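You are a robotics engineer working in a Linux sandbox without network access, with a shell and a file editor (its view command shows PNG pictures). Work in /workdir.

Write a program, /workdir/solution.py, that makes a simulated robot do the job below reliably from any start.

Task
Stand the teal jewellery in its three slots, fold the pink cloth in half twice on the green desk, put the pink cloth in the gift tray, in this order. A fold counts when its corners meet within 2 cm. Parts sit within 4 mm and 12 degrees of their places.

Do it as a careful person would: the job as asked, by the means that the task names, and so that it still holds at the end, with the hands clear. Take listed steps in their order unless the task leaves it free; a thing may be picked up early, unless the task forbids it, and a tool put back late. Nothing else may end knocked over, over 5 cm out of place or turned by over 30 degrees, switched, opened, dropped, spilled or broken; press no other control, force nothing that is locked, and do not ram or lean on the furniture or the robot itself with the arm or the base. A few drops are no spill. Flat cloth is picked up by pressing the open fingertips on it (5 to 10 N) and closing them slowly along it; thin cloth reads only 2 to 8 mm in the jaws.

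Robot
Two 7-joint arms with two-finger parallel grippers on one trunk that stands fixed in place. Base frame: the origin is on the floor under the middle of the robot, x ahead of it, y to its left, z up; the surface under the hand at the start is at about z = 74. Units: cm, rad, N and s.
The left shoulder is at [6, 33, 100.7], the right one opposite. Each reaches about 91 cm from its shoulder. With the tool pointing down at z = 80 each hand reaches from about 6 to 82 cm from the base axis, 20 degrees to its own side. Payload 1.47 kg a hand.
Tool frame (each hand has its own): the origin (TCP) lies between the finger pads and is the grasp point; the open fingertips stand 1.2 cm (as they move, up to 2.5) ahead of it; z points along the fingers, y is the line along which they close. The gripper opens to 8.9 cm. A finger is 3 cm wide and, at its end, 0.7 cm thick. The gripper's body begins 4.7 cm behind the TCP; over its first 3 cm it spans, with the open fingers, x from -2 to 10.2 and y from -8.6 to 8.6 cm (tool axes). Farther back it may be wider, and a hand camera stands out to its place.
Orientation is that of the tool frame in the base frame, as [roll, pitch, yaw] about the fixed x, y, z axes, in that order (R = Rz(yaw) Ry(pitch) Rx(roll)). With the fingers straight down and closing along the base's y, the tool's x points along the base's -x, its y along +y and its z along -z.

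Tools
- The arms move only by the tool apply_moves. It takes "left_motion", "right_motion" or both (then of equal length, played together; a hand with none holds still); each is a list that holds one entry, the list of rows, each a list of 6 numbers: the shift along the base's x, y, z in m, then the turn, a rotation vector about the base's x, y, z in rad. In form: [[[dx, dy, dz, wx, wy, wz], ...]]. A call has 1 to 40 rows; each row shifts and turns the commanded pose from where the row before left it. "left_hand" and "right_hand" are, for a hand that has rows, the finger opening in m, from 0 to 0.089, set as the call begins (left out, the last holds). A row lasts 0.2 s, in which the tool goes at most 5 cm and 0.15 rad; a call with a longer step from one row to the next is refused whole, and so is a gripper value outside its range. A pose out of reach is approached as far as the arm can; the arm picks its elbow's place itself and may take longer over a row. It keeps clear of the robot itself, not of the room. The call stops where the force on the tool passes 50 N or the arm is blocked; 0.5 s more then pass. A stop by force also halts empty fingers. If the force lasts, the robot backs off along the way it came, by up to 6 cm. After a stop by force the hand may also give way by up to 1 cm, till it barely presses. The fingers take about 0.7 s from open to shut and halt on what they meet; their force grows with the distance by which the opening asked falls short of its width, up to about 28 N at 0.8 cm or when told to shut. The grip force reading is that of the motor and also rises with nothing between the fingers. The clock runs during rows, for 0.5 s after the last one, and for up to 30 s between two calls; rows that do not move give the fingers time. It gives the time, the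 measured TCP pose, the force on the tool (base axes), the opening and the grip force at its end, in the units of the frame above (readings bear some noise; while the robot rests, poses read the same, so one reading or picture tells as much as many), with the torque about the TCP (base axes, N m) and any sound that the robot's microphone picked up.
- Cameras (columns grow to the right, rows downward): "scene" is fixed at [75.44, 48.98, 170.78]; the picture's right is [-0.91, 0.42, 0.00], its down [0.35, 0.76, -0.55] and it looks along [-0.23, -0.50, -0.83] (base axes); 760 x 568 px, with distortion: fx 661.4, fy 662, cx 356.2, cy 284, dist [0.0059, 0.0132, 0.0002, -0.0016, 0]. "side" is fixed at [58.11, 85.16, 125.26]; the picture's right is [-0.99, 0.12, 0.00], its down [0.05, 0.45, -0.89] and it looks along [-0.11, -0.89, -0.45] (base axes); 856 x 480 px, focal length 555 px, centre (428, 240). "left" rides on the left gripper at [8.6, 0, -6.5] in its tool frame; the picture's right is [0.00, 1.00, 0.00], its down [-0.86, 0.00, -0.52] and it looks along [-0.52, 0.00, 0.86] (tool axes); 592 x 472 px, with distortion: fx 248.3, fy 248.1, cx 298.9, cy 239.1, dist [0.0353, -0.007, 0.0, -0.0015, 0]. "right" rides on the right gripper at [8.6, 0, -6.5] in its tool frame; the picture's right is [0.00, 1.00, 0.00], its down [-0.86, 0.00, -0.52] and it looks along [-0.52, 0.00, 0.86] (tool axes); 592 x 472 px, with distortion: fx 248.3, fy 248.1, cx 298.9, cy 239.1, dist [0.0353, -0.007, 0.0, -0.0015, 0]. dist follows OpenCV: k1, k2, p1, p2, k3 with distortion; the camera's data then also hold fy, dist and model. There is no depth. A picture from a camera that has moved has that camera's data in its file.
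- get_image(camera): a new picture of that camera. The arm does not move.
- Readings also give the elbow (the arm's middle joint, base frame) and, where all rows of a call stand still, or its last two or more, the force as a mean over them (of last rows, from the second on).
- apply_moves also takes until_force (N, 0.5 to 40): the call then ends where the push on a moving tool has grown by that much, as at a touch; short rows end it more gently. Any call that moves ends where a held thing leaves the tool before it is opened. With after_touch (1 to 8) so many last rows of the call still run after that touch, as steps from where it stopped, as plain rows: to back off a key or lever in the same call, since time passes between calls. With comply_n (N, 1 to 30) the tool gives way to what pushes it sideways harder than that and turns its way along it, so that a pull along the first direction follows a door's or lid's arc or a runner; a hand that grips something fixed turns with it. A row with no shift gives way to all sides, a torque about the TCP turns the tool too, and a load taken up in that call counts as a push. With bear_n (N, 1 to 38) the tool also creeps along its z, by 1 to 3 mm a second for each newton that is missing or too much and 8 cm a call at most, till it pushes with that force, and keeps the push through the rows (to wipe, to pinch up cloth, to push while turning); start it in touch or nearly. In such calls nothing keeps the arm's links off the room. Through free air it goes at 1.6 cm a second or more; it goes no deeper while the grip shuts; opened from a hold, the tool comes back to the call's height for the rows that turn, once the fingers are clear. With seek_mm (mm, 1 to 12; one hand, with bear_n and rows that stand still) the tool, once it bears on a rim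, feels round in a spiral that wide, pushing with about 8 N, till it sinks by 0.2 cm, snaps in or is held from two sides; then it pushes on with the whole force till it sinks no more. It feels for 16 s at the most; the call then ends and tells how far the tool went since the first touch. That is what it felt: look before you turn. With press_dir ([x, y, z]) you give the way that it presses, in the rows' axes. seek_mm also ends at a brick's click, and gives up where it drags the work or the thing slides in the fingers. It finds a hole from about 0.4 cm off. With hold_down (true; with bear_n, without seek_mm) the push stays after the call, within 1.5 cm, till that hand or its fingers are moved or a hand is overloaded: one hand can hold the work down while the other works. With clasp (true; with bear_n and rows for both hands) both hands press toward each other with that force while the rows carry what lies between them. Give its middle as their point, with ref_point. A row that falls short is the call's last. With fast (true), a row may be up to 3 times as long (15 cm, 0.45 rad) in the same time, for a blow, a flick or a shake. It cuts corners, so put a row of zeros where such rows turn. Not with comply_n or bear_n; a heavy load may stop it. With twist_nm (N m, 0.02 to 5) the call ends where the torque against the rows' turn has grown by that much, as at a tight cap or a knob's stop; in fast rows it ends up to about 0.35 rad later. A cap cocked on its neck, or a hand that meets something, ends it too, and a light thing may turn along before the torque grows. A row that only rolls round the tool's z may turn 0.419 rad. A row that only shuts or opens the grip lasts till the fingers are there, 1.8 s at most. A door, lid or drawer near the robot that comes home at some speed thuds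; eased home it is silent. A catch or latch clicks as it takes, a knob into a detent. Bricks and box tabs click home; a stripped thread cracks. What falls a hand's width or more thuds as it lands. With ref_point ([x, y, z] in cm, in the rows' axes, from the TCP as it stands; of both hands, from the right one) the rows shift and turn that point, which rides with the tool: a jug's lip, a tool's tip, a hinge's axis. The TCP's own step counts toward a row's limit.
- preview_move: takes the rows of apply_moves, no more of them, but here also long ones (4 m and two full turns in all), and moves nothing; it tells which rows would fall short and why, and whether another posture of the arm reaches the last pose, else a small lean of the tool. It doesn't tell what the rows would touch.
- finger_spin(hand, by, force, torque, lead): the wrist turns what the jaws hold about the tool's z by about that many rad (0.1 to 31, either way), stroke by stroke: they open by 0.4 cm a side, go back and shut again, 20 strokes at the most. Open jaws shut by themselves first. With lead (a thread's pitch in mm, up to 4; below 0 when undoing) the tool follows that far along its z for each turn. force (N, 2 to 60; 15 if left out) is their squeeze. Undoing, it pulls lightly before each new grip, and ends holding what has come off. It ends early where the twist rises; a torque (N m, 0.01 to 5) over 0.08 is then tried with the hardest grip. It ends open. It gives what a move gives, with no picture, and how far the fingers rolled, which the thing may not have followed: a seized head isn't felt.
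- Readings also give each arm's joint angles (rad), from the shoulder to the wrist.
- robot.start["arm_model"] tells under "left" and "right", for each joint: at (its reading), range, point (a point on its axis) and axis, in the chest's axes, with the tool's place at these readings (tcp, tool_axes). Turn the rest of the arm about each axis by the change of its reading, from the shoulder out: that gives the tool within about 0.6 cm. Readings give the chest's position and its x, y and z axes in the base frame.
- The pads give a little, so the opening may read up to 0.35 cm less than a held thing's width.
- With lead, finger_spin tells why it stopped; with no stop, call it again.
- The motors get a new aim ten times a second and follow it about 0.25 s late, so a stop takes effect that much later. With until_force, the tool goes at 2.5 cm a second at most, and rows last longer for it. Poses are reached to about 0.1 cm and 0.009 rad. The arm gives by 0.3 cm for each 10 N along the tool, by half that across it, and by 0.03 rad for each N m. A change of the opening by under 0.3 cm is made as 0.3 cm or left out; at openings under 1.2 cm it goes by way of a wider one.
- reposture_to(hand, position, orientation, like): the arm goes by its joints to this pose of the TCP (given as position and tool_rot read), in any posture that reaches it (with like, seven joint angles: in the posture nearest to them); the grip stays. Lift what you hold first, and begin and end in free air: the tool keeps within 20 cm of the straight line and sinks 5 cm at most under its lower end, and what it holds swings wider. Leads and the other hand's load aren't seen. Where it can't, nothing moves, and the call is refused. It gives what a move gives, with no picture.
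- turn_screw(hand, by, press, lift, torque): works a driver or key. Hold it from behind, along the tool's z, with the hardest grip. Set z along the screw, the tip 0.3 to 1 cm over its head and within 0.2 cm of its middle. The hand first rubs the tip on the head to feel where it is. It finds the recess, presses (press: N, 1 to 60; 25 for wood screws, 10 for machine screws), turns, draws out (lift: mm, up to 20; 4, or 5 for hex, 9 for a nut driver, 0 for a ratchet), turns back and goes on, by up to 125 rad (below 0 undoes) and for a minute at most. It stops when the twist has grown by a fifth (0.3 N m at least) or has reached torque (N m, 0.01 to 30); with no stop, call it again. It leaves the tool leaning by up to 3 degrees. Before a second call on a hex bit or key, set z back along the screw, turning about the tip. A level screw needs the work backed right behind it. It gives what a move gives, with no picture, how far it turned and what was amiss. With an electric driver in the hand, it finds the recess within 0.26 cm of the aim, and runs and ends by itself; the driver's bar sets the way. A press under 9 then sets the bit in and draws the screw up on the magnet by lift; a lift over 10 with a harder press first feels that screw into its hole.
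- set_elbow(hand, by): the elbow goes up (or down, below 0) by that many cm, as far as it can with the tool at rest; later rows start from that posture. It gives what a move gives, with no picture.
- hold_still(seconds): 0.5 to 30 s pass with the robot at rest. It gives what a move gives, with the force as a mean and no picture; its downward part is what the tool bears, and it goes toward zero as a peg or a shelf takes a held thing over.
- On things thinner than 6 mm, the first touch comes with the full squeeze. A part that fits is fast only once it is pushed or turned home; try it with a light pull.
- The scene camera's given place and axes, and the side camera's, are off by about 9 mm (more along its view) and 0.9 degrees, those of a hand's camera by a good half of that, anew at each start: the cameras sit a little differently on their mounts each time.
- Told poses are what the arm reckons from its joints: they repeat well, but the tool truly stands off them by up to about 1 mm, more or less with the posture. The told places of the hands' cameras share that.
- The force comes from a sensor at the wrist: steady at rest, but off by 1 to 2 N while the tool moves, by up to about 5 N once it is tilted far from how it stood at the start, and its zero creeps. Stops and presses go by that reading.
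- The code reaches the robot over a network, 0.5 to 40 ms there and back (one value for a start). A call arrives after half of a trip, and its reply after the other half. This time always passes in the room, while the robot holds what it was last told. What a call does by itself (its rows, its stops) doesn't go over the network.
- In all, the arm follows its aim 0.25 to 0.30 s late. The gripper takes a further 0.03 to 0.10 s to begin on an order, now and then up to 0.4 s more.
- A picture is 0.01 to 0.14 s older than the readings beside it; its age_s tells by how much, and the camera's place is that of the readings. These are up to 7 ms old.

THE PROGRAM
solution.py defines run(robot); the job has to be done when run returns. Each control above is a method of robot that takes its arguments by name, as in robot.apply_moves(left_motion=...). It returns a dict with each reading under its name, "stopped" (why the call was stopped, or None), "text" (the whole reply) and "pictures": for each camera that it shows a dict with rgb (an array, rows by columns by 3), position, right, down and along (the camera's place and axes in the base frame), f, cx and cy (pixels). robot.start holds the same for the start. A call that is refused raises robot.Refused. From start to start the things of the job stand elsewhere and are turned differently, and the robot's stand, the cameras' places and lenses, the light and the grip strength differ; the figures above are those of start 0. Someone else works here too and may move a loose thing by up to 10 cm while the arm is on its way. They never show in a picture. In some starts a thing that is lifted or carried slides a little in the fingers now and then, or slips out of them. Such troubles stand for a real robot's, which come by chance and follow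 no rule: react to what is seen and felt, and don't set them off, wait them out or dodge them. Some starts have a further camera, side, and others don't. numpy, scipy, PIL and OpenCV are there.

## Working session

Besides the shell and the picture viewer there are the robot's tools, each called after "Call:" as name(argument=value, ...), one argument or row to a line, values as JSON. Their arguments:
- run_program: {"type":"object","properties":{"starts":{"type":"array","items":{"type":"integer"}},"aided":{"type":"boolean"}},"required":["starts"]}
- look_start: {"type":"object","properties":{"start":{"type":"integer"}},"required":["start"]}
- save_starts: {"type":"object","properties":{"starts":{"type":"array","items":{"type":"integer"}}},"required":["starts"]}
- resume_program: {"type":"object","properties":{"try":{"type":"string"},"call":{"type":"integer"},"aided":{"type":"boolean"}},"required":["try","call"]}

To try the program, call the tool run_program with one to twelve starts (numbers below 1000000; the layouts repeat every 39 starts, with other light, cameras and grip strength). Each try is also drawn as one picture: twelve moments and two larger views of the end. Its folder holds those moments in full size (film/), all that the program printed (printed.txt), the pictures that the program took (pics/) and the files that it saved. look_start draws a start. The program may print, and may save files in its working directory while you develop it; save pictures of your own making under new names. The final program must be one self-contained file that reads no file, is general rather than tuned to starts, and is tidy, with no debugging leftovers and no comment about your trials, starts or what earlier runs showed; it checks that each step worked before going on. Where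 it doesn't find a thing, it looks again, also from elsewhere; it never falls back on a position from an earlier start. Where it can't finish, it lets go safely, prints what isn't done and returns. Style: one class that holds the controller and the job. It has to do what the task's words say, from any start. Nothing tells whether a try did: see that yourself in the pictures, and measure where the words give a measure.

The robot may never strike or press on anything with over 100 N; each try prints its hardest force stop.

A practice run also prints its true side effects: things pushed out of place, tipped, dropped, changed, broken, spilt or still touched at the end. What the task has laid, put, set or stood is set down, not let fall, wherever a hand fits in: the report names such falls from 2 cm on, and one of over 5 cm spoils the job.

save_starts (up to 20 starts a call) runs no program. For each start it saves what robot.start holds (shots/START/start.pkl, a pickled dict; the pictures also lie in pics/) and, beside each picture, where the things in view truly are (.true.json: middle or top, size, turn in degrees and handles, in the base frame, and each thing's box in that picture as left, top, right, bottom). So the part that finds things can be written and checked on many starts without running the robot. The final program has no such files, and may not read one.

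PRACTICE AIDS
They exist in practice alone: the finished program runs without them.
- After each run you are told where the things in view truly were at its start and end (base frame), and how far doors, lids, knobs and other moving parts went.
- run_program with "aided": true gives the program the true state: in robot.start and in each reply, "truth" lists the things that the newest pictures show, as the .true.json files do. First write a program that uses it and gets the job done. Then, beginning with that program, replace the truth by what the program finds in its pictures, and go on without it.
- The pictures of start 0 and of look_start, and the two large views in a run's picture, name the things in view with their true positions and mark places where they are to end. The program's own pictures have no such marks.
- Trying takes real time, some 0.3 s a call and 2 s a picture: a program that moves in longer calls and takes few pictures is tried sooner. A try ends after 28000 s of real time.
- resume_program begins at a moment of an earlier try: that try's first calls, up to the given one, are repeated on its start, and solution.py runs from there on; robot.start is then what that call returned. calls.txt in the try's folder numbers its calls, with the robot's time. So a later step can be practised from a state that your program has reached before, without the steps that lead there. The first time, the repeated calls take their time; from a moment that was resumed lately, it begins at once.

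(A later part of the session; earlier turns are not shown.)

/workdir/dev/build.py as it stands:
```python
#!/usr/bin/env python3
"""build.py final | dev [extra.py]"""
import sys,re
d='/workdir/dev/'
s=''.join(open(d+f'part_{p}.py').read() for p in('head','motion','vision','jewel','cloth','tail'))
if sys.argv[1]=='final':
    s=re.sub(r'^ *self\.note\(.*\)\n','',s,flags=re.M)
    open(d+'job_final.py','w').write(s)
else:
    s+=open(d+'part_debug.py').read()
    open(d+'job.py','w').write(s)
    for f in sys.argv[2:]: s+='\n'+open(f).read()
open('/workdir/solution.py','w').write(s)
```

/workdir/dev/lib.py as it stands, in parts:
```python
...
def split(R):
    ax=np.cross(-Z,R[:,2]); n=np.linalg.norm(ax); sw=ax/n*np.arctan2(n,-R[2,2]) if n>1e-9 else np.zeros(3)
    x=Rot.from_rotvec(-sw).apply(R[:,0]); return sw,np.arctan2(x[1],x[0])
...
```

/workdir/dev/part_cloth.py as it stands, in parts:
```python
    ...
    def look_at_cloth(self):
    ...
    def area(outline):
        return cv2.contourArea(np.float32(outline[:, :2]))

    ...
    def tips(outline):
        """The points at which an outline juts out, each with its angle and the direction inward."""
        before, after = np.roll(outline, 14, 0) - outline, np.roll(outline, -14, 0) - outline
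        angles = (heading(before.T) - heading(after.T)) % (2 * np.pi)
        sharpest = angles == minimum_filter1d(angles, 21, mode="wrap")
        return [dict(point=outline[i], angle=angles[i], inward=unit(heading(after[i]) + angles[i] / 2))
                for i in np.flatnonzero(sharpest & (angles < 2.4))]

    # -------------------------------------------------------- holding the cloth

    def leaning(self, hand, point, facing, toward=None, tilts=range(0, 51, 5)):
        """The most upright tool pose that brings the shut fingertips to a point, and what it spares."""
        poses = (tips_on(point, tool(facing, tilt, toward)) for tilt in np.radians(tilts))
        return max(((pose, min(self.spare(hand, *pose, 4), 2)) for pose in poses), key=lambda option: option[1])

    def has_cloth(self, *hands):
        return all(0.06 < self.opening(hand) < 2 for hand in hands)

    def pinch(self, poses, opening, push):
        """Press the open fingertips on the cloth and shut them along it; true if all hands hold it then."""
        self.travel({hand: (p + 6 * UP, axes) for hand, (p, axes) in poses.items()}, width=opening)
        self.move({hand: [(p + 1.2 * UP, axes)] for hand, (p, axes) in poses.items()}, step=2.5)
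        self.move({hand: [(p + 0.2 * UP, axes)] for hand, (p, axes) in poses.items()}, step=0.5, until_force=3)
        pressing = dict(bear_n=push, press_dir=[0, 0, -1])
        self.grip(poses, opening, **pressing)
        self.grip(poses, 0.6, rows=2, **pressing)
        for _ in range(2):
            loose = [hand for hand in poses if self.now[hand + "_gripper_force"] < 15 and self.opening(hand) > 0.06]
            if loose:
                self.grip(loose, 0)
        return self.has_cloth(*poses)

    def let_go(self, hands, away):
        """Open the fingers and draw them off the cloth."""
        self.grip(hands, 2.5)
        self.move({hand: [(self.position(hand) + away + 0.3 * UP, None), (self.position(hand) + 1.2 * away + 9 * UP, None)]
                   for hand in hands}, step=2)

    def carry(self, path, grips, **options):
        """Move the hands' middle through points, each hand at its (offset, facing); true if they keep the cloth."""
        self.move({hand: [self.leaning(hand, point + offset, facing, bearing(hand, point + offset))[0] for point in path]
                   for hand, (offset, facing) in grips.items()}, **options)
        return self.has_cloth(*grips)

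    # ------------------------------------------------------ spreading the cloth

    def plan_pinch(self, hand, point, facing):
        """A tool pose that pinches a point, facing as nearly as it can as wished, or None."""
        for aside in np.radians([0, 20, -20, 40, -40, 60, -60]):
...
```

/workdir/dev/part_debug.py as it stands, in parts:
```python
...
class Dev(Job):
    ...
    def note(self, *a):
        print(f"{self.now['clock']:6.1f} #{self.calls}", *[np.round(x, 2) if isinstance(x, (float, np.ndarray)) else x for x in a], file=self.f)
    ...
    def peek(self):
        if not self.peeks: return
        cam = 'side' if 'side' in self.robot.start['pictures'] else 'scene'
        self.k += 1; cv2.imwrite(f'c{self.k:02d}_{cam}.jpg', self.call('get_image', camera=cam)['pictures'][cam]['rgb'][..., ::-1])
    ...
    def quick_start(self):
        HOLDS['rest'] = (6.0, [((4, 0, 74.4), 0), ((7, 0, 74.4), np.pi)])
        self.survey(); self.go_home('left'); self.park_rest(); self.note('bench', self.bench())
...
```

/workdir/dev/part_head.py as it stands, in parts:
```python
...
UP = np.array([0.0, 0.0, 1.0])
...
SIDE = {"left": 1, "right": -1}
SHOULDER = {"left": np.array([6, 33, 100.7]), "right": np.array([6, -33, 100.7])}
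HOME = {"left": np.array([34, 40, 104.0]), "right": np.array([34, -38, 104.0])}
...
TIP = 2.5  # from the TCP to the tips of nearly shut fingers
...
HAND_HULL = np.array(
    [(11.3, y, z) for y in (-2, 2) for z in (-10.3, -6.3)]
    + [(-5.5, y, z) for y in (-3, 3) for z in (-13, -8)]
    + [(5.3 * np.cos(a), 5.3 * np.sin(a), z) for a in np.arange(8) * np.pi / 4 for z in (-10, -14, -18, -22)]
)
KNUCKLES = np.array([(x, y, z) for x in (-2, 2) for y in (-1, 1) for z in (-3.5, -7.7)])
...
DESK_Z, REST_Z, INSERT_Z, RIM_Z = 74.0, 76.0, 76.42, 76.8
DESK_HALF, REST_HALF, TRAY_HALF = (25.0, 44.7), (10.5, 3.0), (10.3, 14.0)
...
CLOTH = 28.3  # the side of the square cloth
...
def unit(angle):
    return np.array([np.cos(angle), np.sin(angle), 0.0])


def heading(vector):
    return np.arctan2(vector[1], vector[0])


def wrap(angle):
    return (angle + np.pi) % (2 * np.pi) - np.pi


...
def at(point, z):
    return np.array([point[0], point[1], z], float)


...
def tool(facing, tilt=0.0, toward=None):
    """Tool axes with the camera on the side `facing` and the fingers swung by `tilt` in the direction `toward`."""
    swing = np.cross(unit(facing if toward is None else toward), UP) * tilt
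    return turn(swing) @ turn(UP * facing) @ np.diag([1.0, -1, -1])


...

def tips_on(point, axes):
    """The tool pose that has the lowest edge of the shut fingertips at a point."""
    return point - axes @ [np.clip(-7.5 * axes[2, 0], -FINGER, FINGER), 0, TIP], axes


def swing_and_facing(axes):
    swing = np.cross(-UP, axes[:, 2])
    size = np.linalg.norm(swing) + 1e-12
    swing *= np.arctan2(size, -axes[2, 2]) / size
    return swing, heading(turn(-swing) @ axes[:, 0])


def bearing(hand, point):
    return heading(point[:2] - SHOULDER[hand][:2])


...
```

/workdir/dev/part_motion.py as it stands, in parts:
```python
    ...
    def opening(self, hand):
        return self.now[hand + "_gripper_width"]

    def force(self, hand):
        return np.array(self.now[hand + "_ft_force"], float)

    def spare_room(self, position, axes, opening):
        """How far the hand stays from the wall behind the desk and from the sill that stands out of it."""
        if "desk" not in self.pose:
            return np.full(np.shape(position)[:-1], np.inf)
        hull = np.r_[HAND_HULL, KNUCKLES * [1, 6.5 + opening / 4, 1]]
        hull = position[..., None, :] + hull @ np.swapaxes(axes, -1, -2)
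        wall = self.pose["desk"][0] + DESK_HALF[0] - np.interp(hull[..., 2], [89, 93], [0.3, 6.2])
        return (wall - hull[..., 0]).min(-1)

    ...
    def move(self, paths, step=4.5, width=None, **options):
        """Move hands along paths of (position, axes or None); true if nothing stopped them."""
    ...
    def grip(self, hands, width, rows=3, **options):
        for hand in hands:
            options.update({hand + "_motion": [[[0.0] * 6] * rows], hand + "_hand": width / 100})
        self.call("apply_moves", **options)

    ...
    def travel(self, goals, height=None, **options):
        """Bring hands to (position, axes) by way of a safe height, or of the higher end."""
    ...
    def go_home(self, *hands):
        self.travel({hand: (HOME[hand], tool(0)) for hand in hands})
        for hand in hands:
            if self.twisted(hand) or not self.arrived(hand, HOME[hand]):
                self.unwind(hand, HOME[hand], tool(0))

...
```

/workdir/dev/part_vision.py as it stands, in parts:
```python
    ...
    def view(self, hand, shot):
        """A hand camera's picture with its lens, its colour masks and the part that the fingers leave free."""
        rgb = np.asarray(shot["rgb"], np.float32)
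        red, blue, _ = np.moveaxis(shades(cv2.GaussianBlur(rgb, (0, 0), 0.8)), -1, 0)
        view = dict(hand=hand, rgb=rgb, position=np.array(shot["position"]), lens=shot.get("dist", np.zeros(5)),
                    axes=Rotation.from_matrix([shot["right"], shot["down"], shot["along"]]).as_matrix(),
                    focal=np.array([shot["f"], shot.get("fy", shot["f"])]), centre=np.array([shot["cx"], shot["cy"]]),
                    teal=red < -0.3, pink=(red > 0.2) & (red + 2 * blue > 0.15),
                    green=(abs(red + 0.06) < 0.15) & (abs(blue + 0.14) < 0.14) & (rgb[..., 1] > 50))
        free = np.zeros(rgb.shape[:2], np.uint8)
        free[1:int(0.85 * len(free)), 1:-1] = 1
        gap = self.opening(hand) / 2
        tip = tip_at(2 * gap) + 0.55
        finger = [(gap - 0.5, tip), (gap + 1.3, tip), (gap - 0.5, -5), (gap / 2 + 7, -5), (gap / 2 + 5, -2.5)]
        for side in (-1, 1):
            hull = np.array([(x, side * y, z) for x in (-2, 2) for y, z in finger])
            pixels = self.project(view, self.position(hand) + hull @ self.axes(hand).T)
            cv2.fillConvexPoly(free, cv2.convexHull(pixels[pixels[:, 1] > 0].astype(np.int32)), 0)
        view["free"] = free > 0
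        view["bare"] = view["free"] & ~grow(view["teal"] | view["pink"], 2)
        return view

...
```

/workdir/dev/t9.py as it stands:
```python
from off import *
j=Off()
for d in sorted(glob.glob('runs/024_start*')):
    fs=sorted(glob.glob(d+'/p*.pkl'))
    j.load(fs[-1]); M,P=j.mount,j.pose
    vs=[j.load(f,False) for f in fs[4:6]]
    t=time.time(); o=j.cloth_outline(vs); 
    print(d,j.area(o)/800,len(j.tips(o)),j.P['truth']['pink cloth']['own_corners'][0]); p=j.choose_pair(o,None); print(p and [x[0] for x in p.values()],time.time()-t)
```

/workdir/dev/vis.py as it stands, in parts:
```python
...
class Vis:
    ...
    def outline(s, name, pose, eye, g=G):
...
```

View /workdir/view/a.png

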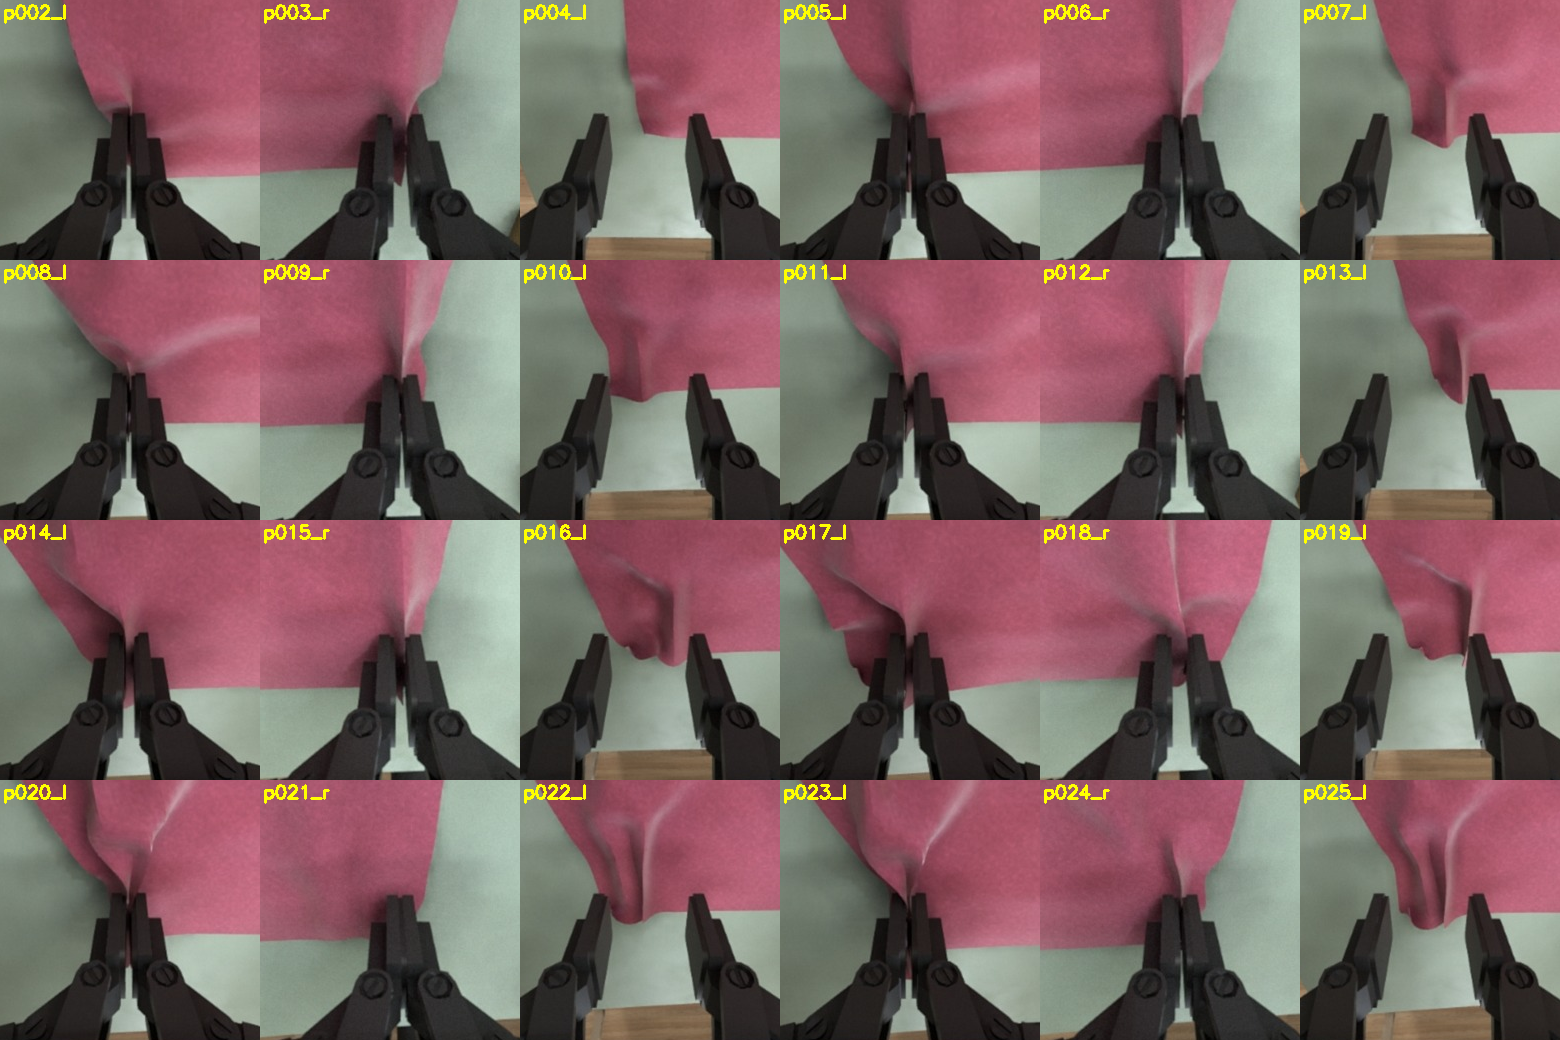

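```bash
cd /workdir; grep "apply l n2" runs/026_start0/log.txt | sed -n '6,14p' | cut -c1-100; python3 - <<'E'
p='/workdir/dev/part_cloth.py'; s=open(p).read()
a=s.index('    # -------------------------------------------------------- holding the cloth')
s=s[:a]+'''    # -------------------------------------------------------- holding the cloth

    def leaning(self, hand, point, facing, toward=None, most=70):
        """The most upright tool pose that brings the shut fingertips to a point, and what it spares."""
        poses = (tips_on(point, tool(facing, tilt, toward)) for tilt in np.radians(range(0, most + 1, 5)))
        return max(((pose, min(self.spare(hand, *pose, 4), 2)) for pose in poses), key=lambda option: option[1])

    def plan_pinch(self, hand, point, facing):
        """A tool pose that pinches a point, facing as nearly as it can as wished, or None."""
        for aside in np.radians([0, 20, -20, 40, -40, 60, -60]):
            pose, spare = self.leaning(hand, at(point, DESK_Z), facing + aside, most=35)
            if spare > 1:
                return pose
        return None

    def fingertips(self, hand):
        return self.position(hand) + TIP * self.axes(hand)[:, 2]

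    def holding(self, hands=SIDE):
        return [hand for hand in hands if 0.06 < self.opening(hand) < 1.8]

    def press(self, poses, push, width=None):
        """Lower the fingertips onto the cloth and bear on it; the options that keep the push up."""
        self.move({hand: [(p + 1.2 * UP, axes)] for hand, (p, axes) in poses.items()}, step=2.5, until_force=None)
        self.move({hand: [(p + 0.2 * UP, axes)] for hand, (p, axes) in poses.items()}, step=0.5, until_force=3)
        pressing = dict(bear_n=push, press_dir=[0, 0, -1])
        self.grip(poses, width, **pressing)
        return pressing

    def pinch(self, poses, opening, push):
        """Press the open fingertips on the cloth, shut them along it and lift a little; the hands that hold it."""
        if not self.travel({hand: (p + 6 * UP, axes) for hand, (p, axes) in poses.items()}, width=opening):
            return []
        self.grip(poses, 0, rows=2, **self.press(poses, push))
        self.move({hand: [(p + 2.5 * UP, axes)] for hand, (p, axes) in poses.items()}, step=0.8)
        return self.holding(poses)

    def let_go(self, hands, away):
        """Open the fingers and draw them off the cloth."""
        self.grip(hands, 2.5)
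        self.move({hand: [(self.position(hand) + away + 0.3 * UP, None), (self.position(hand) + 1.2 * away + 9 * UP, None)]
                   for hand in hands}, step=2)

    def smooth_out(self, poses):
        """Set pinched cloth down and open the fingers along it, which draws the pinched ridge flat."""
        self.grip(poses, 5, rows=2, **self.press(poses, 4))
        self.move({hand: [(self.position(hand) + 7 * UP, None)] for hand in poses}, step=2.5)

    def carry(self, path, grips, **options):
        """Move the hands' middle through points, each hand at its (offset, facing); true if they keep the cloth."""
        self.move({hand: [self.leaning(hand, point + offset, facing, bearing(hand, point + offset))[0] for point in path]
                   for hand, (offset, facing) in grips.items()}, **options)
        return self.holding(grips) == list(grips)

    # ------------------------------------------------------ spreading the cloth

    def plan_pair(self, first, second):
        """Tool poses by which the two hands pinch two tips of the outline, or None."""
        for left, right in sorted([(first, second), (second, first)], key=lambda p: p[1]["point"][1] - p[0]["point"][1]):
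            line = unit(heading(left["point"] - right["point"]))
            facing = wrap(heading(line) - np.pi / 2)
            poses = {hand: self.plan_pinch(hand, tip["point"] + 2.7 * tip["inward"] - SIDE[hand] * 1.1 * line, facing)
                     for hand, tip in (("left", left), ("right", right))}
            if abs(facing) < 1.8 and None not in poses.values():
                hulls = [(p + hull(4.4) @ axes.T) @ line for p, axes in poses.values()]
                if hulls[0].min() - hulls[1].max() > 1.5:
                    return poses
        return None

    def choose_pair(self, outline, held):
        """The tool poses for the two tips that are most likely the ends of one hem."""
        options = []
        for first, second in combinations(self.tips(outline), 2):
            length = np.linalg.norm(first["point"] - second["point"])
            line = np.linspace(first["point"], second["point"], 20)
            on_outline = np.mean(np.linalg.norm(line[:, None] - outline, axis=2).min(1) < 1)
            score = on_outline - abs(length - CLOTH) / 6
            score -= sum(abs(tip["angle"] - 1.65) for tip in (first, second)) / 1.5
            if len(held) == 2 and all(min(np.linalg.norm(tip["point"] - p) for p in held) < 6 for tip in (first, second)):
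                score -= 2
            options.append((score, first, second))
        for score, *pair in sorted(options, key=lambda option: -option[0]):
            poses = self.plan_pair(*pair)
            if poses:
                self.note("pair", score, *(np.r_[tip["point"][:2], tip["angle"]] for tip in pair))
                return poses
        return None

    def choose_tip(self, outline):
        """The tool pose for the tip that juts out farthest."""
        middle = outline.mean(0)
        for tip in sorted(self.tips(outline), key=lambda tip: 4 * tip["angle"] - np.linalg.norm(tip["point"] - middle)):
            point = tip["point"] + 3.3 * tip["inward"]
            for hand in sorted(SIDE, key=lambda hand: np.linalg.norm(point - SHOULDER[hand])):
                pose = self.plan_pinch(hand, point, bearing(hand, point))
                if pose:
                    return {hand: pose}
        raise RuntimeError("the cloth is out of reach")

    def lay_out(self, grips, start, end, drop):
        """Let the cloth hang over `start` and draw it down along the desk to `end`; true if the hands keep it."""
        while True:
            poses = {hand: self.plan_pinch(hand, end + offset, facing) for hand, (offset, facing) in grips.items()}
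            if None not in poses.values():
                break
            end = end - unit(0)
        path = [start + (end - start) * way + height * UP for way, height in ((0.25, drop - 6), (0.85, 2.5))]
        if self.carry([start + drop * UP], grips, step=2.5):
            self.peek()
            if self.carry(path, grips, step=2):
                self.smooth_out(poses)
                return True
        return False

    def spread_by_one(self, hand):
        """Let the cloth hang from one hand and lay it out across the free part of the desk."""
        bench, other = self.bench(), "left" if hand == "right" else "right"
        self.grip([other], 4, rows=1)
        self.travel({other: (HOME[other] + [0, 8 * SIDE[other], 0], tool(0))})
        start = at((min(bench[0] + 37, 78), bench[1] + 10 * SIDE[hand]), DESK_Z)
        end = at((max(bench[0] + 4, 33), bench[1] - 10 * SIDE[hand]), DESK_Z)
        grips = {hand: (0 * UP, swing_and_facing(self.axes(hand))[1])}
        if self.carry([at(self.fingertips(hand), DESK_Z + 25)], grips, step=3):
            self.lay_out(grips, start, end, 39)

    def spread_by_two(self, middle):
        """Lift the cloth in both hands, pull it taut between them and lay it out; true if they keep it."""
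        left, right = (self.fingertips(hand) for hand in SIDE)
        turned = heading(left - right) - np.pi / 2
        facings = {hand: swing_and_facing(self.axes(hand))[1] - turned for hand in SIDE}

        def grips(span):
            return {hand: (SIDE[hand] * span / 2 * unit(np.pi / 2), facings[hand]) for hand in SIDE}

        bench, span = self.bench(), np.linalg.norm(left - right)
        start, end = (at((x, bench[1]), DESK_Z) for x in (max(bench[0] + 3, 33), min(bench[0] + 39, 83)))
        if (middle - left) @ unit(turned) > 0:
            start, end = end, start + unit(0)
        self.move({hand: [(self.position(hand) + 8 * UP, None)] for hand in SIDE}, step=3)
        high = at((np.clip(start[0], bench[0] + 10, bench[0] + 25), bench[1]), DESK_Z + 31)
        if len(self.holding()) < 2 or not self.carry([high], grips(span - 1.5), step=3):
            return False
        self.move({hand: [(self.position(hand) + grips(38 - span)[hand][0], None)] for hand in SIDE},
                  step=0.25, until_force=2.5)
        span = (self.fingertips("left") - self.fingertips("right"))[1] - 1.0
        self.note("span", span, self.force("left"), self.force("right"))
        return len(self.holding()) == 2 and self.lay_out(grips(span), start, end, 29)

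    def spread_once(self, outline, held):
        """Take the cloth by its likeliest corners and lay it out anew; where the hands let go of it."""
        poses = self.choose_pair(outline, held) or self.choose_tip(outline)
        self.go_home(*(hand for hand in SIDE if hand not in poses))
        hands = self.pinch(poses, 4.4, 7)
        for hand in poses:
            if hand not in hands:
                position, axes = poses[hand]
                hands += self.pinch({hand: (position + 0.8 * unit(heading(outline.mean(0) - position)), axes)}, 5, 12)
        if len(self.holding(poses)) == 2:
            self.spread_by_two(outline.mean(0))
        if len(self.holding(poses)) == 1:
            self.spread_by_one(*self.holding(poses))
        return [at(self.fingertips(hand), DESK_Z) for hand in poses]
'''
s=s.replace(", step=2.5, until_force=None)",", step=2.5)").replace("def press(self, poses, push, width=None)","def press(self, poses, push)").replace("self.grip(poses, width, **pressing)","self.grip(poses, None, **pressing)")
open(p,'w').write(s)
p='/workdir/dev/part_motion.py'; s=open(p).read()
s=s.replace('''            options.update({hand + "_motion": [[[0.0] * 6] * rows], hand + "_hand": width / 100})
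''','''            options[hand + "_motion"] = [[[0.0] * 6] * rows]
            if width is not None:
                options[hand + "_hand"] = width / 100
''')
s=s.replace('''        hull = np.r_[HAND_HULL, KNUCKLES * [1, 6.5 + opening / 4, 1]]
        hull = position[..., None, :] + hull @ np.swapaxes(axes, -1, -2)
        wall = self.pose["desk"][0] + DESK_HALF[0] - np.interp(hull[..., 2], [89, 93], [0.3, 6.2])
        return (wall - hull[..., 0]).min(-1)''','''        points = position[..., None, :] + hull(opening) @ np.swapaxes(axes, -1, -2)
        wall = self.pose["desk"][0] + DESK_HALF[0] - np.interp(points[..., 2], [89, 93], [0.3, 6.2])
        return (wall - points[..., 0]).min(-1)''')
s=s.replace('''        self.travel({hand: (HOME[hand], tool(0)) for hand in hands})
''','''        if hands:
            self.travel({hand: (HOME[hand], tool(0)) for hand in hands})
''')
open(p,'w').write(s)
p='/workdir/dev/part_head.py'; s=open(p).read()
s=s.replace('''def tips_on(point, axes):''','''def hull(opening):
    """The outermost points of a hand, in the tool frame."""
    return np.r_[HAND_HULL, KNUCKLES * [1, 6.5 + opening / 4, 1]]


def tips_on(point, axes):''')
open(p,'w').write(s)
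p='/workdir/dev/part_vision.py'; s=open(p).read()
s=s.replace("hull = np.array([(x, side * y, z)","corners = np.array([(x, side * y, z)").replace("self.position(hand) + hull @","self.position(hand) + corners @")
open(p,'w').write(s)
E
cat > dev/x1.py <<'E'
def MAIN(j):
    j.peeks=True; j.quick_start(); held=[]; A=[]
    for it in range(5):
        o=j.look_at_cloth(); A.append(round(j.area(o)/CLOTH**2,2))
        if j.area(o)>0.96*CLOTH**2 or it==4: break
        held=j.spread_once(o,held)
    print(A)
E
cat > dev/tops.py <<'E'
"""tops.py run [kind]: one row per start"""
import sys,glob,cv2,numpy as np
kind=sys.argv[2] if len(sys.argv)>2 else 'top'; cols=int(sys.argv[3]) if len(sys.argv)>3 else 5
rows=[]
for d in sorted(glob.glob(f'/workdir/runs/{sys.argv[1]}*')):
    fs=sorted(glob.glob(d+'/c*_top.jpg')) if kind=='top' else sorted(glob.glob(d+'/c*_s*.jpg'))
    W=1600//cols; ims=[]
    for f in fs:
        im=cv2.imread(f); H=W if kind=='top' else W*2//3
        im=cv2.resize(im,(W,H),interpolation=cv2.INTER_AREA); cv2.putText(im,d.split('start')[1]+' '+f.split('/')[-1][:3],(3,16),0,0.55,(0,255,255),2); ims.append(im)
    while len(ims)%cols: ims.append(ims[0]*0)
    rows+=[np.hstack(ims[i:i+cols]) for i in range(0,len(ims),cols)]
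cv2.imwrite('/workdir/view/'+('a' if kind=='top' else 'b')+'.png',np.vstack(rows))
E
python3 dev/build.py dev dev/x1.py; python3 dev/t9.py | tail -3
```

```text
    268.8 #19 apply l n2 [57.01 25.05 76.62] F [ 0.  -3.4  7.4] w 0.83 9.5 q [ 0.13  0.46  0.02  2.0
    274.5 #20 apply l n2 [57.01 25.05 76.62] F [-0.2 -3.4  7.3] w 0.83 9.8 q [ 0.13  0.46  0.02  2.0
    276.0 #21 apply l n2 [56.59 25.25 78.04] F [ 0.  -7.9  0. ] w 0.21 27.3 q [ 0.12  0.42  0.03  2.
    277.1 #24 apply l n2 [56.85 25.24 77.09] F [-0.5 -8.6  2.7] w 0.21 27.6 q [ 0.12  0.45  0.03  2.
    280.6 #26 apply l n2 [56.91 26.3  80.33] F [0.2 0.1 0. ] w 4.0 0.0 q [ 0.12  0.38  0.01  2.05 -0
    290.0 #31 apply l n2 [56.67 24.77 76.55] F [ 0.5 -1.1  6.9] w 0.21 28.1 q [ 0.13  0.45  0.03  2.
    291.5 #32 apply l n2 [56.23 24.85 78.04] F [ 0.  -3.1 -0.2] w 0.21 28.4 q [ 0.14  0.41  0.02  2.
    292.6 #35 apply l n2 [56.42 24.93 76.93] F [ 0.3 -3.   0.7] w 0.21 27.6 q [ 0.13  0.44  0.03  2.
    295.3 #37 apply l n2 [56.42 24.9  80.49] F [ 0.1 -0.3 -0.1] w 4.0 0.0 q [ 0.13  0.37  0.03  2.07
runs/024_start100 0.21660409395496913 7 [83.1, 3.3, 74.1]Traceback (most recent call last):
  File "/workdir/dev/t9.py", line 8, in <module>
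    print(d,j.area(o)/800,len(j.tips(o)),j.P['truth']['pink cloth']['own_corners'][0]); p=j.choose_pair(o,None); print(p and [x[0] for x in p.values()],time.time()-t)
                                                                                          ~~~~~~~~~~~~~^^^^^^^^
  File "/workdir/dev/job.py", line 1100, in choose_pair
    if len(held) == 2 and all(min(np.linalg.norm(tip["point"] - p) for p in held) < 6 for tip in (first, second)):
       ~~~^^^^^^
TypeError: object of type 'NoneType' has no len()
```

Call:
run_program(
  starts=[101,104,113,100],
  aided=true,
)

```text
start 101: the program ran to its end; ended at 224 s after 118 calls; force stops 0; side effects: none; picture: runs/027_start101/film.png
truly, at the start (base frame, cm): blue gift tray middle [60.0, -20.8, 75.4], turned 90.0 degrees; teal resin bangle middle [43.8, 19.0, 78.2], turned 95.0 degrees; teal resin ring middle [44.4, 11.6, 76.5], turned 95.0 degrees; teal resin pendant middle [44.8, 6.3, 76.7], turned 95.0 degrees; pink cloth middle [62.6, 13.8, 75.7], its own corners [[65.6, 4.0, 74.1], [57.4, 11.2, 74.2], [65.5, 25.7, 74.1], [63.1, 23.5, 76.5]], 22% lying open; green desk top [59.9, -6.2, 74.0], turned -90.0 degrees; gift tray top [63.7, -20.7, 74.4], turned 90.0 degrees; jewellery rest middle [44.2, 13.7, 75.0], turned -85.0 degrees
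truly, at the end (base frame, cm): blue gift tray middle [60.0, -20.8, 75.4], turned 90.0 degrees; teal resin bangle middle [42.0, -36.8, 78.2], turned 154.0 degrees; teal resin ring middle [49.0, -40.2, 76.5], turned 155.0 degrees; teal resin pendant middle [53.8, -42.4, 76.7], turned 154.0 degrees; pink cloth middle [48.6, 12.5, 74.4], its own corners [[33.0, 22.9, 74.0], [36.4, -2.2, 74.2], [63.8, 0.1, 74.7], [60.5, 26.0, 74.9]], 87% lying open; green desk top [59.9, -6.2, 74.0], turned -90.0 degrees; gift tray top [63.7, -20.7, 74.4], turned 90.0 degrees
truly, parts that move: door lever turns from 0 (shut) to 40 (open) degrees: -0 at the start, -0 to -0 on the way, -0 at the end
[0.21, 0.24, 0.37, 0.78, 0.94]

start 104: the program ran to its end; ended at 124 s after 70 calls; force stops 0; side effects: none; picture: runs/027_start104/film.png
truly, at the start (base frame, cm): blue gift tray middle [49.5, -17.7, 75.4], turned -14.0 degrees; teal resin bangle middle [37.5, 26.7, 78.2], turned 100.0 degrees; teal resin ring middle [38.8, 19.4, 76.5], turned 100.0 degrees; teal resin pendant middle [39.7, 14.2, 76.7], turned 100.0 degrees; pink cloth middle [61.8, 19.8, 75.6], its own corners [[64.3, 10.0, 74.1], [56.7, 16.1, 74.1], [64.7, 31.3, 74.1], [68.5, 28.9, 74.1]], 27% lying open; green desk top [54.9, -6.2, 74.0], turned -90.0 degrees; gift tray top [48.6, -21.3, 74.4], turned -14.0 degrees; jewellery rest middle [38.4, 21.5, 75.0], turned -80.0 degrees
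truly, at the end (base frame, cm): blue gift tray middle [49.5, -17.7, 75.4], turned -14.0 degrees; teal resin bangle middle [67.7, -19.1, 78.2], turned 70.0 degrees; teal resin ring middle [65.1, -26.1, 76.5], turned 70.0 degrees; teal resin pendant middle [63.3, -31.1, 76.7], turned 70.0 degrees; pink cloth middle [58.7, 21.0, 74.2], its own corners [[44.2, 7.7, 75.9], [73.2, 8.1, 74.1], [73.1, 34.3, 74.1], [45.4, 35.0, 74.5]], 92% lying open; green desk top [54.9, -6.2, 74.0], turned -90.0 degrees; gift tray top [48.6, -21.3, 74.4], turned -14.0 degrees
truly, parts that move: door lever turns from 0 (shut) to 40 (open) degrees: -0 at the start, -0 to -0 on the way, -0 at the end
[0.28, 0.57, 0.99]

start 113: the program ran to its end; ended at 189 s after 110 calls; force stops 0; side effects: none; picture: runs/027_start113/film.png
truly, at the start (base frame, cm): blue gift tray middle [71.8, -16.5, 75.4], turned 21.0 degrees; teal resin bangle middle [55.2, 23.2, 78.2], turned 118.0 degrees; teal resin ring middle [58.7, 16.7, 76.5], turned 118.0 degrees; teal resin pendant middle [61.2, 12.0, 76.7], turned 118.0 degrees; pink cloth middle [72.9, 22.3, 75.9], its own corners [[76.3, 13.0, 74.1], [68.0, 20.2, 74.1], [75.6, 33.9, 74.1], [73.7, 31.6, 77.1]], 22% lying open; green desk top [69.9, -6.2, 74.0], turned -90.0 degrees; gift tray top [73.1, -20.0, 74.4], turned 21.0 degrees; jewellery rest middle [57.7, 18.6, 75.0], turned -62.0 degrees
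truly, at the end (base frame, cm): blue gift tray middle [71.8, -16.5, 75.4], turned 21.0 degrees; teal resin bangle middle [51.4, -18.2, 78.2], turned 118.0 degrees; teal resin ring middle [54.9, -24.7, 76.5], turned 118.0 degrees; teal resin pendant middle [57.4, -29.4, 76.7], turned 118.0 degrees; pink cloth middle [59.2, 21.3, 74.3], its own corners [[69.0, 9.4, 74.2], [48.4, 7.6, 74.1], [47.4, 34.5, 74.1], [67.4, 35.8, 74.1]], 79% lying open; green desk top [69.9, -6.2, 74.0], turned -90.0 degrees; gift tray top [73.1, -20.0, 74.4], turned 21.0 degrees; jewellery rest middle [53.9, -22.8, 75.0], turned -62.0 degrees
truly, parts that move: door lever turns from 0 (shut) to 40 (open) degrees: -0 at the start, -0 to -0 on the way, -0 at the end
[0.21, 0.69, 0.89, 0.77, 0.85]

start 100: the program ran to its end; ended at 194 s after 110 calls; force stops 0; side effects: none; picture: runs/027_start100/film.png
truly, at the start (base frame, cm): blue gift tray middle [72.6, -28.4, 75.4], turned 76.0 degrees; teal resin bangle middle [63.0, 14.6, 78.2], turned 104.0 degrees; teal resin ring middle [64.8, 7.4, 76.5], turned 104.0 degrees; teal resin pendant middle [66.0, 2.2, 76.7], turned 104.0 degrees; pink cloth middle [81.5, 13.7, 75.7], its own corners [[83.1, 3.3, 74.1], [76.5, 11.1, 74.1], [87.8, 23.8, 74.1], [83.0, 22.5, 77.2]], 22% lying open; green desk top [74.9, -11.2, 74.0], turned -90.0 degrees; gift tray top [76.2, -29.3, 74.4], turned 76.0 degrees; jewellery rest middle [64.2, 9.5, 75.0], turned -76.0 degrees
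truly, at the end (base frame, cm): blue gift tray middle [72.6, -28.4, 75.4], turned 76.0 degrees; teal resin bangle middle [59.8, -42.6, 78.2], turned 163.0 degrees; teal resin ring middle [66.9, -44.7, 76.5], turned 164.0 degrees; teal resin pendant middle [71.9, -46.2, 76.7], turned 163.0 degrees; pink cloth middle [64.4, 7.3, 74.3], its own corners [[74.5, -6.5, 74.1], [52.5, -6.7, 74.1], [54.2, 18.2, 74.1], [71.7, 22.1, 74.1]], 82% lying open; green desk top [74.9, -11.2, 74.0], turned -90.0 degrees; gift tray top [76.2, -29.3, 74.4], turned 76.0 degrees
truly, parts that move: door lever turns from 0 (shut) to 40 (open) degrees: -0 at the start, -0 to -0 on the way, -0 at the end
[0.21, 0.65, 0.88, 0.87, 0.88]
```

```bash
cd /workdir; python3 dev/tops.py 027; python3 dev/tops.py 027 side 4; for s in 100 101 104 113; do echo == $s; grep -v '^   ' runs/027_start$s/log.txt | grep -v "pic \|mount\|true off\|TOP" | cut -c1-130; done
```

```text
== 100
  53.8 #27 relocated rest [-0.06  0.02  0.  ]
  53.8 #27 bench [49.9   6.95 74.  ]
  57.2 #30 pair -0.51 [77.36  3.27  1.7 ] [85.17 26.57  1.74]
  72.2 #36 PINCH ['left', 'right'] 0.2 0.28
  79.2 #39 span 18.38 [ 0.6 -1.5 -0.5] [-0.2  1.9  0.1]
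  93.7 #50 pair -0.03 [66.58 -9.53  1.81] [67.28 19.21  1.79]
 108.2 #56 PINCH ['left', 'right'] 0.24 0.2
 112.9 #59 span 20.41 [ 0.8 -1.7 -0.1] [-0.1  2.4  0.1]
 126.7 #70 pair 0.81 [75.49 -5.92  1.6 ] [73.04 23.06  1.7 ]
 141.4 #76 PINCH ['left', 'right'] 0.72 0.28
 146.5 #79 span 20.4 [ 0.  -2.5 -0.4] [0.1 2.7 0.1]
 160.8 #90 pair 0.48 [60.54 -5.35  1.62] [64.31 22.9   1.67]
 175.3 #96 PINCH ['left', 'right'] 0.2 0.4
 180.0 #99 span 19.71 [ 0.  -3.2  0.1] [-0.5  2.8  0. ]
 194.5 #110 real 681.12
== 101
  54.5 #27 relocated rest [ 0.25  0.01 -0.  ]
  54.5 #27 bench [35.04 11.6  74.  ]
  57.8 #30 pair -0.58 [59.64  3.17  1.72] [65.07 25.67  1.69]
  73.0 #36 PINCH ['left', 'right'] 0.27 0.27
  79.6 #39 span 16.93 [ 0.8 -1.7  0.6] [ 0.2  2.  -0.1]
 111.6 #57 PINCH ['left'] 0.27
 135.5 #71 pair 0.21 [36.65 -5.48  2.03] [61.21  3.22  1.57]
 150.4 #77 PINCH ['left', 'right'] 0.23 0.31
 155.6 #80 span 18.72 [ 0.8 -1.9  0.2] [0.  1.6 0.2]
 173.1 #91 pair 0.68 [77.34 24.86  1.8 ] [50.5  18.76  1.79]
 178.2 #92 PINCH [] 4.41 4.41
 190.0 #98 PINCH ['left'] 0.23
 202.2 #104 PINCH ['right'] 0.27
 208.1 #107 span 18.72 [ 1.5 -0.9  0.4] [0.  1.2 0.1]
 223.6 #118 real 792.61
== 104
  52.2 #27 relocated rest [-0.11  0.01  0.  ]
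  52.2 #27 bench [29.98 20.66 74.  ]
  55.5 #30 pair -0.9 [63.86  9.18  1.26] [61.17 32.83  1.94]
  69.2 #36 PINCH ['left', 'right'] 0.18 0.33
  75.1 #39 span 18.44 [ 0.2 -2.   0.1] [0.1 1.8 0. ]
  90.7 #50 pair 0.3 [50.44  9.61  1.68] [42.22 37.15  1.67]
 103.9 #56 PINCH ['left', 'right'] 0.22 0.18
 108.3 #59 span 20.15 [ 0.3 -2.8 -0.1] [-0.2  2.8 -0.2]
 124.2 #70 real 406.13
== 113
  51.8 #27 relocated rest [-0.09 -0.03  0.  ]
  51.8 #27 bench [44.83 21.35 74.  ]
  54.8 #30 pair -0.85 [76.05 12.01  1.26] [73.38 35.26  1.54]
  68.3 #36 PINCH ['left', 'right'] 0.29 0.2
  75.7 #39 span 19.44 [-0.1 -1.1 -0.1] [ 0.2  1.2 -0.2]
  91.4 #50 pair 0.02 [55.3   8.93  1.82] [62.37 36.88  1.76]
 102.4 #56 PINCH ['left', 'right'] 0.2 0.2
 107.0 #59 span 20.4 [ 0.3 -2.7  0. ] [ 0.3  2.2 -0.5]
 121.7 #70 pair 0.53 [69.41  7.8   2.17] [69.04 35.38  1.66]
 136.5 #76 PINCH ['left', 'right'] 0.36 0.68
 141.1 #79 span 19.23 [ 0.4 -4.6 -0.2] [-0.1  4.7  0.2]
 157.8 #90 pair 0.78 [57.86  5.56  1.74] [54.78 34.21  1.55]
 169.3 #96 PINCH ['left', 'right'] 0.2 0.24
 173.9 #99 span 20.33 [ 0.5 -2.2  0.1] [-0.1  2.6 -0.1]
 188.6 #110 real 654.58
```

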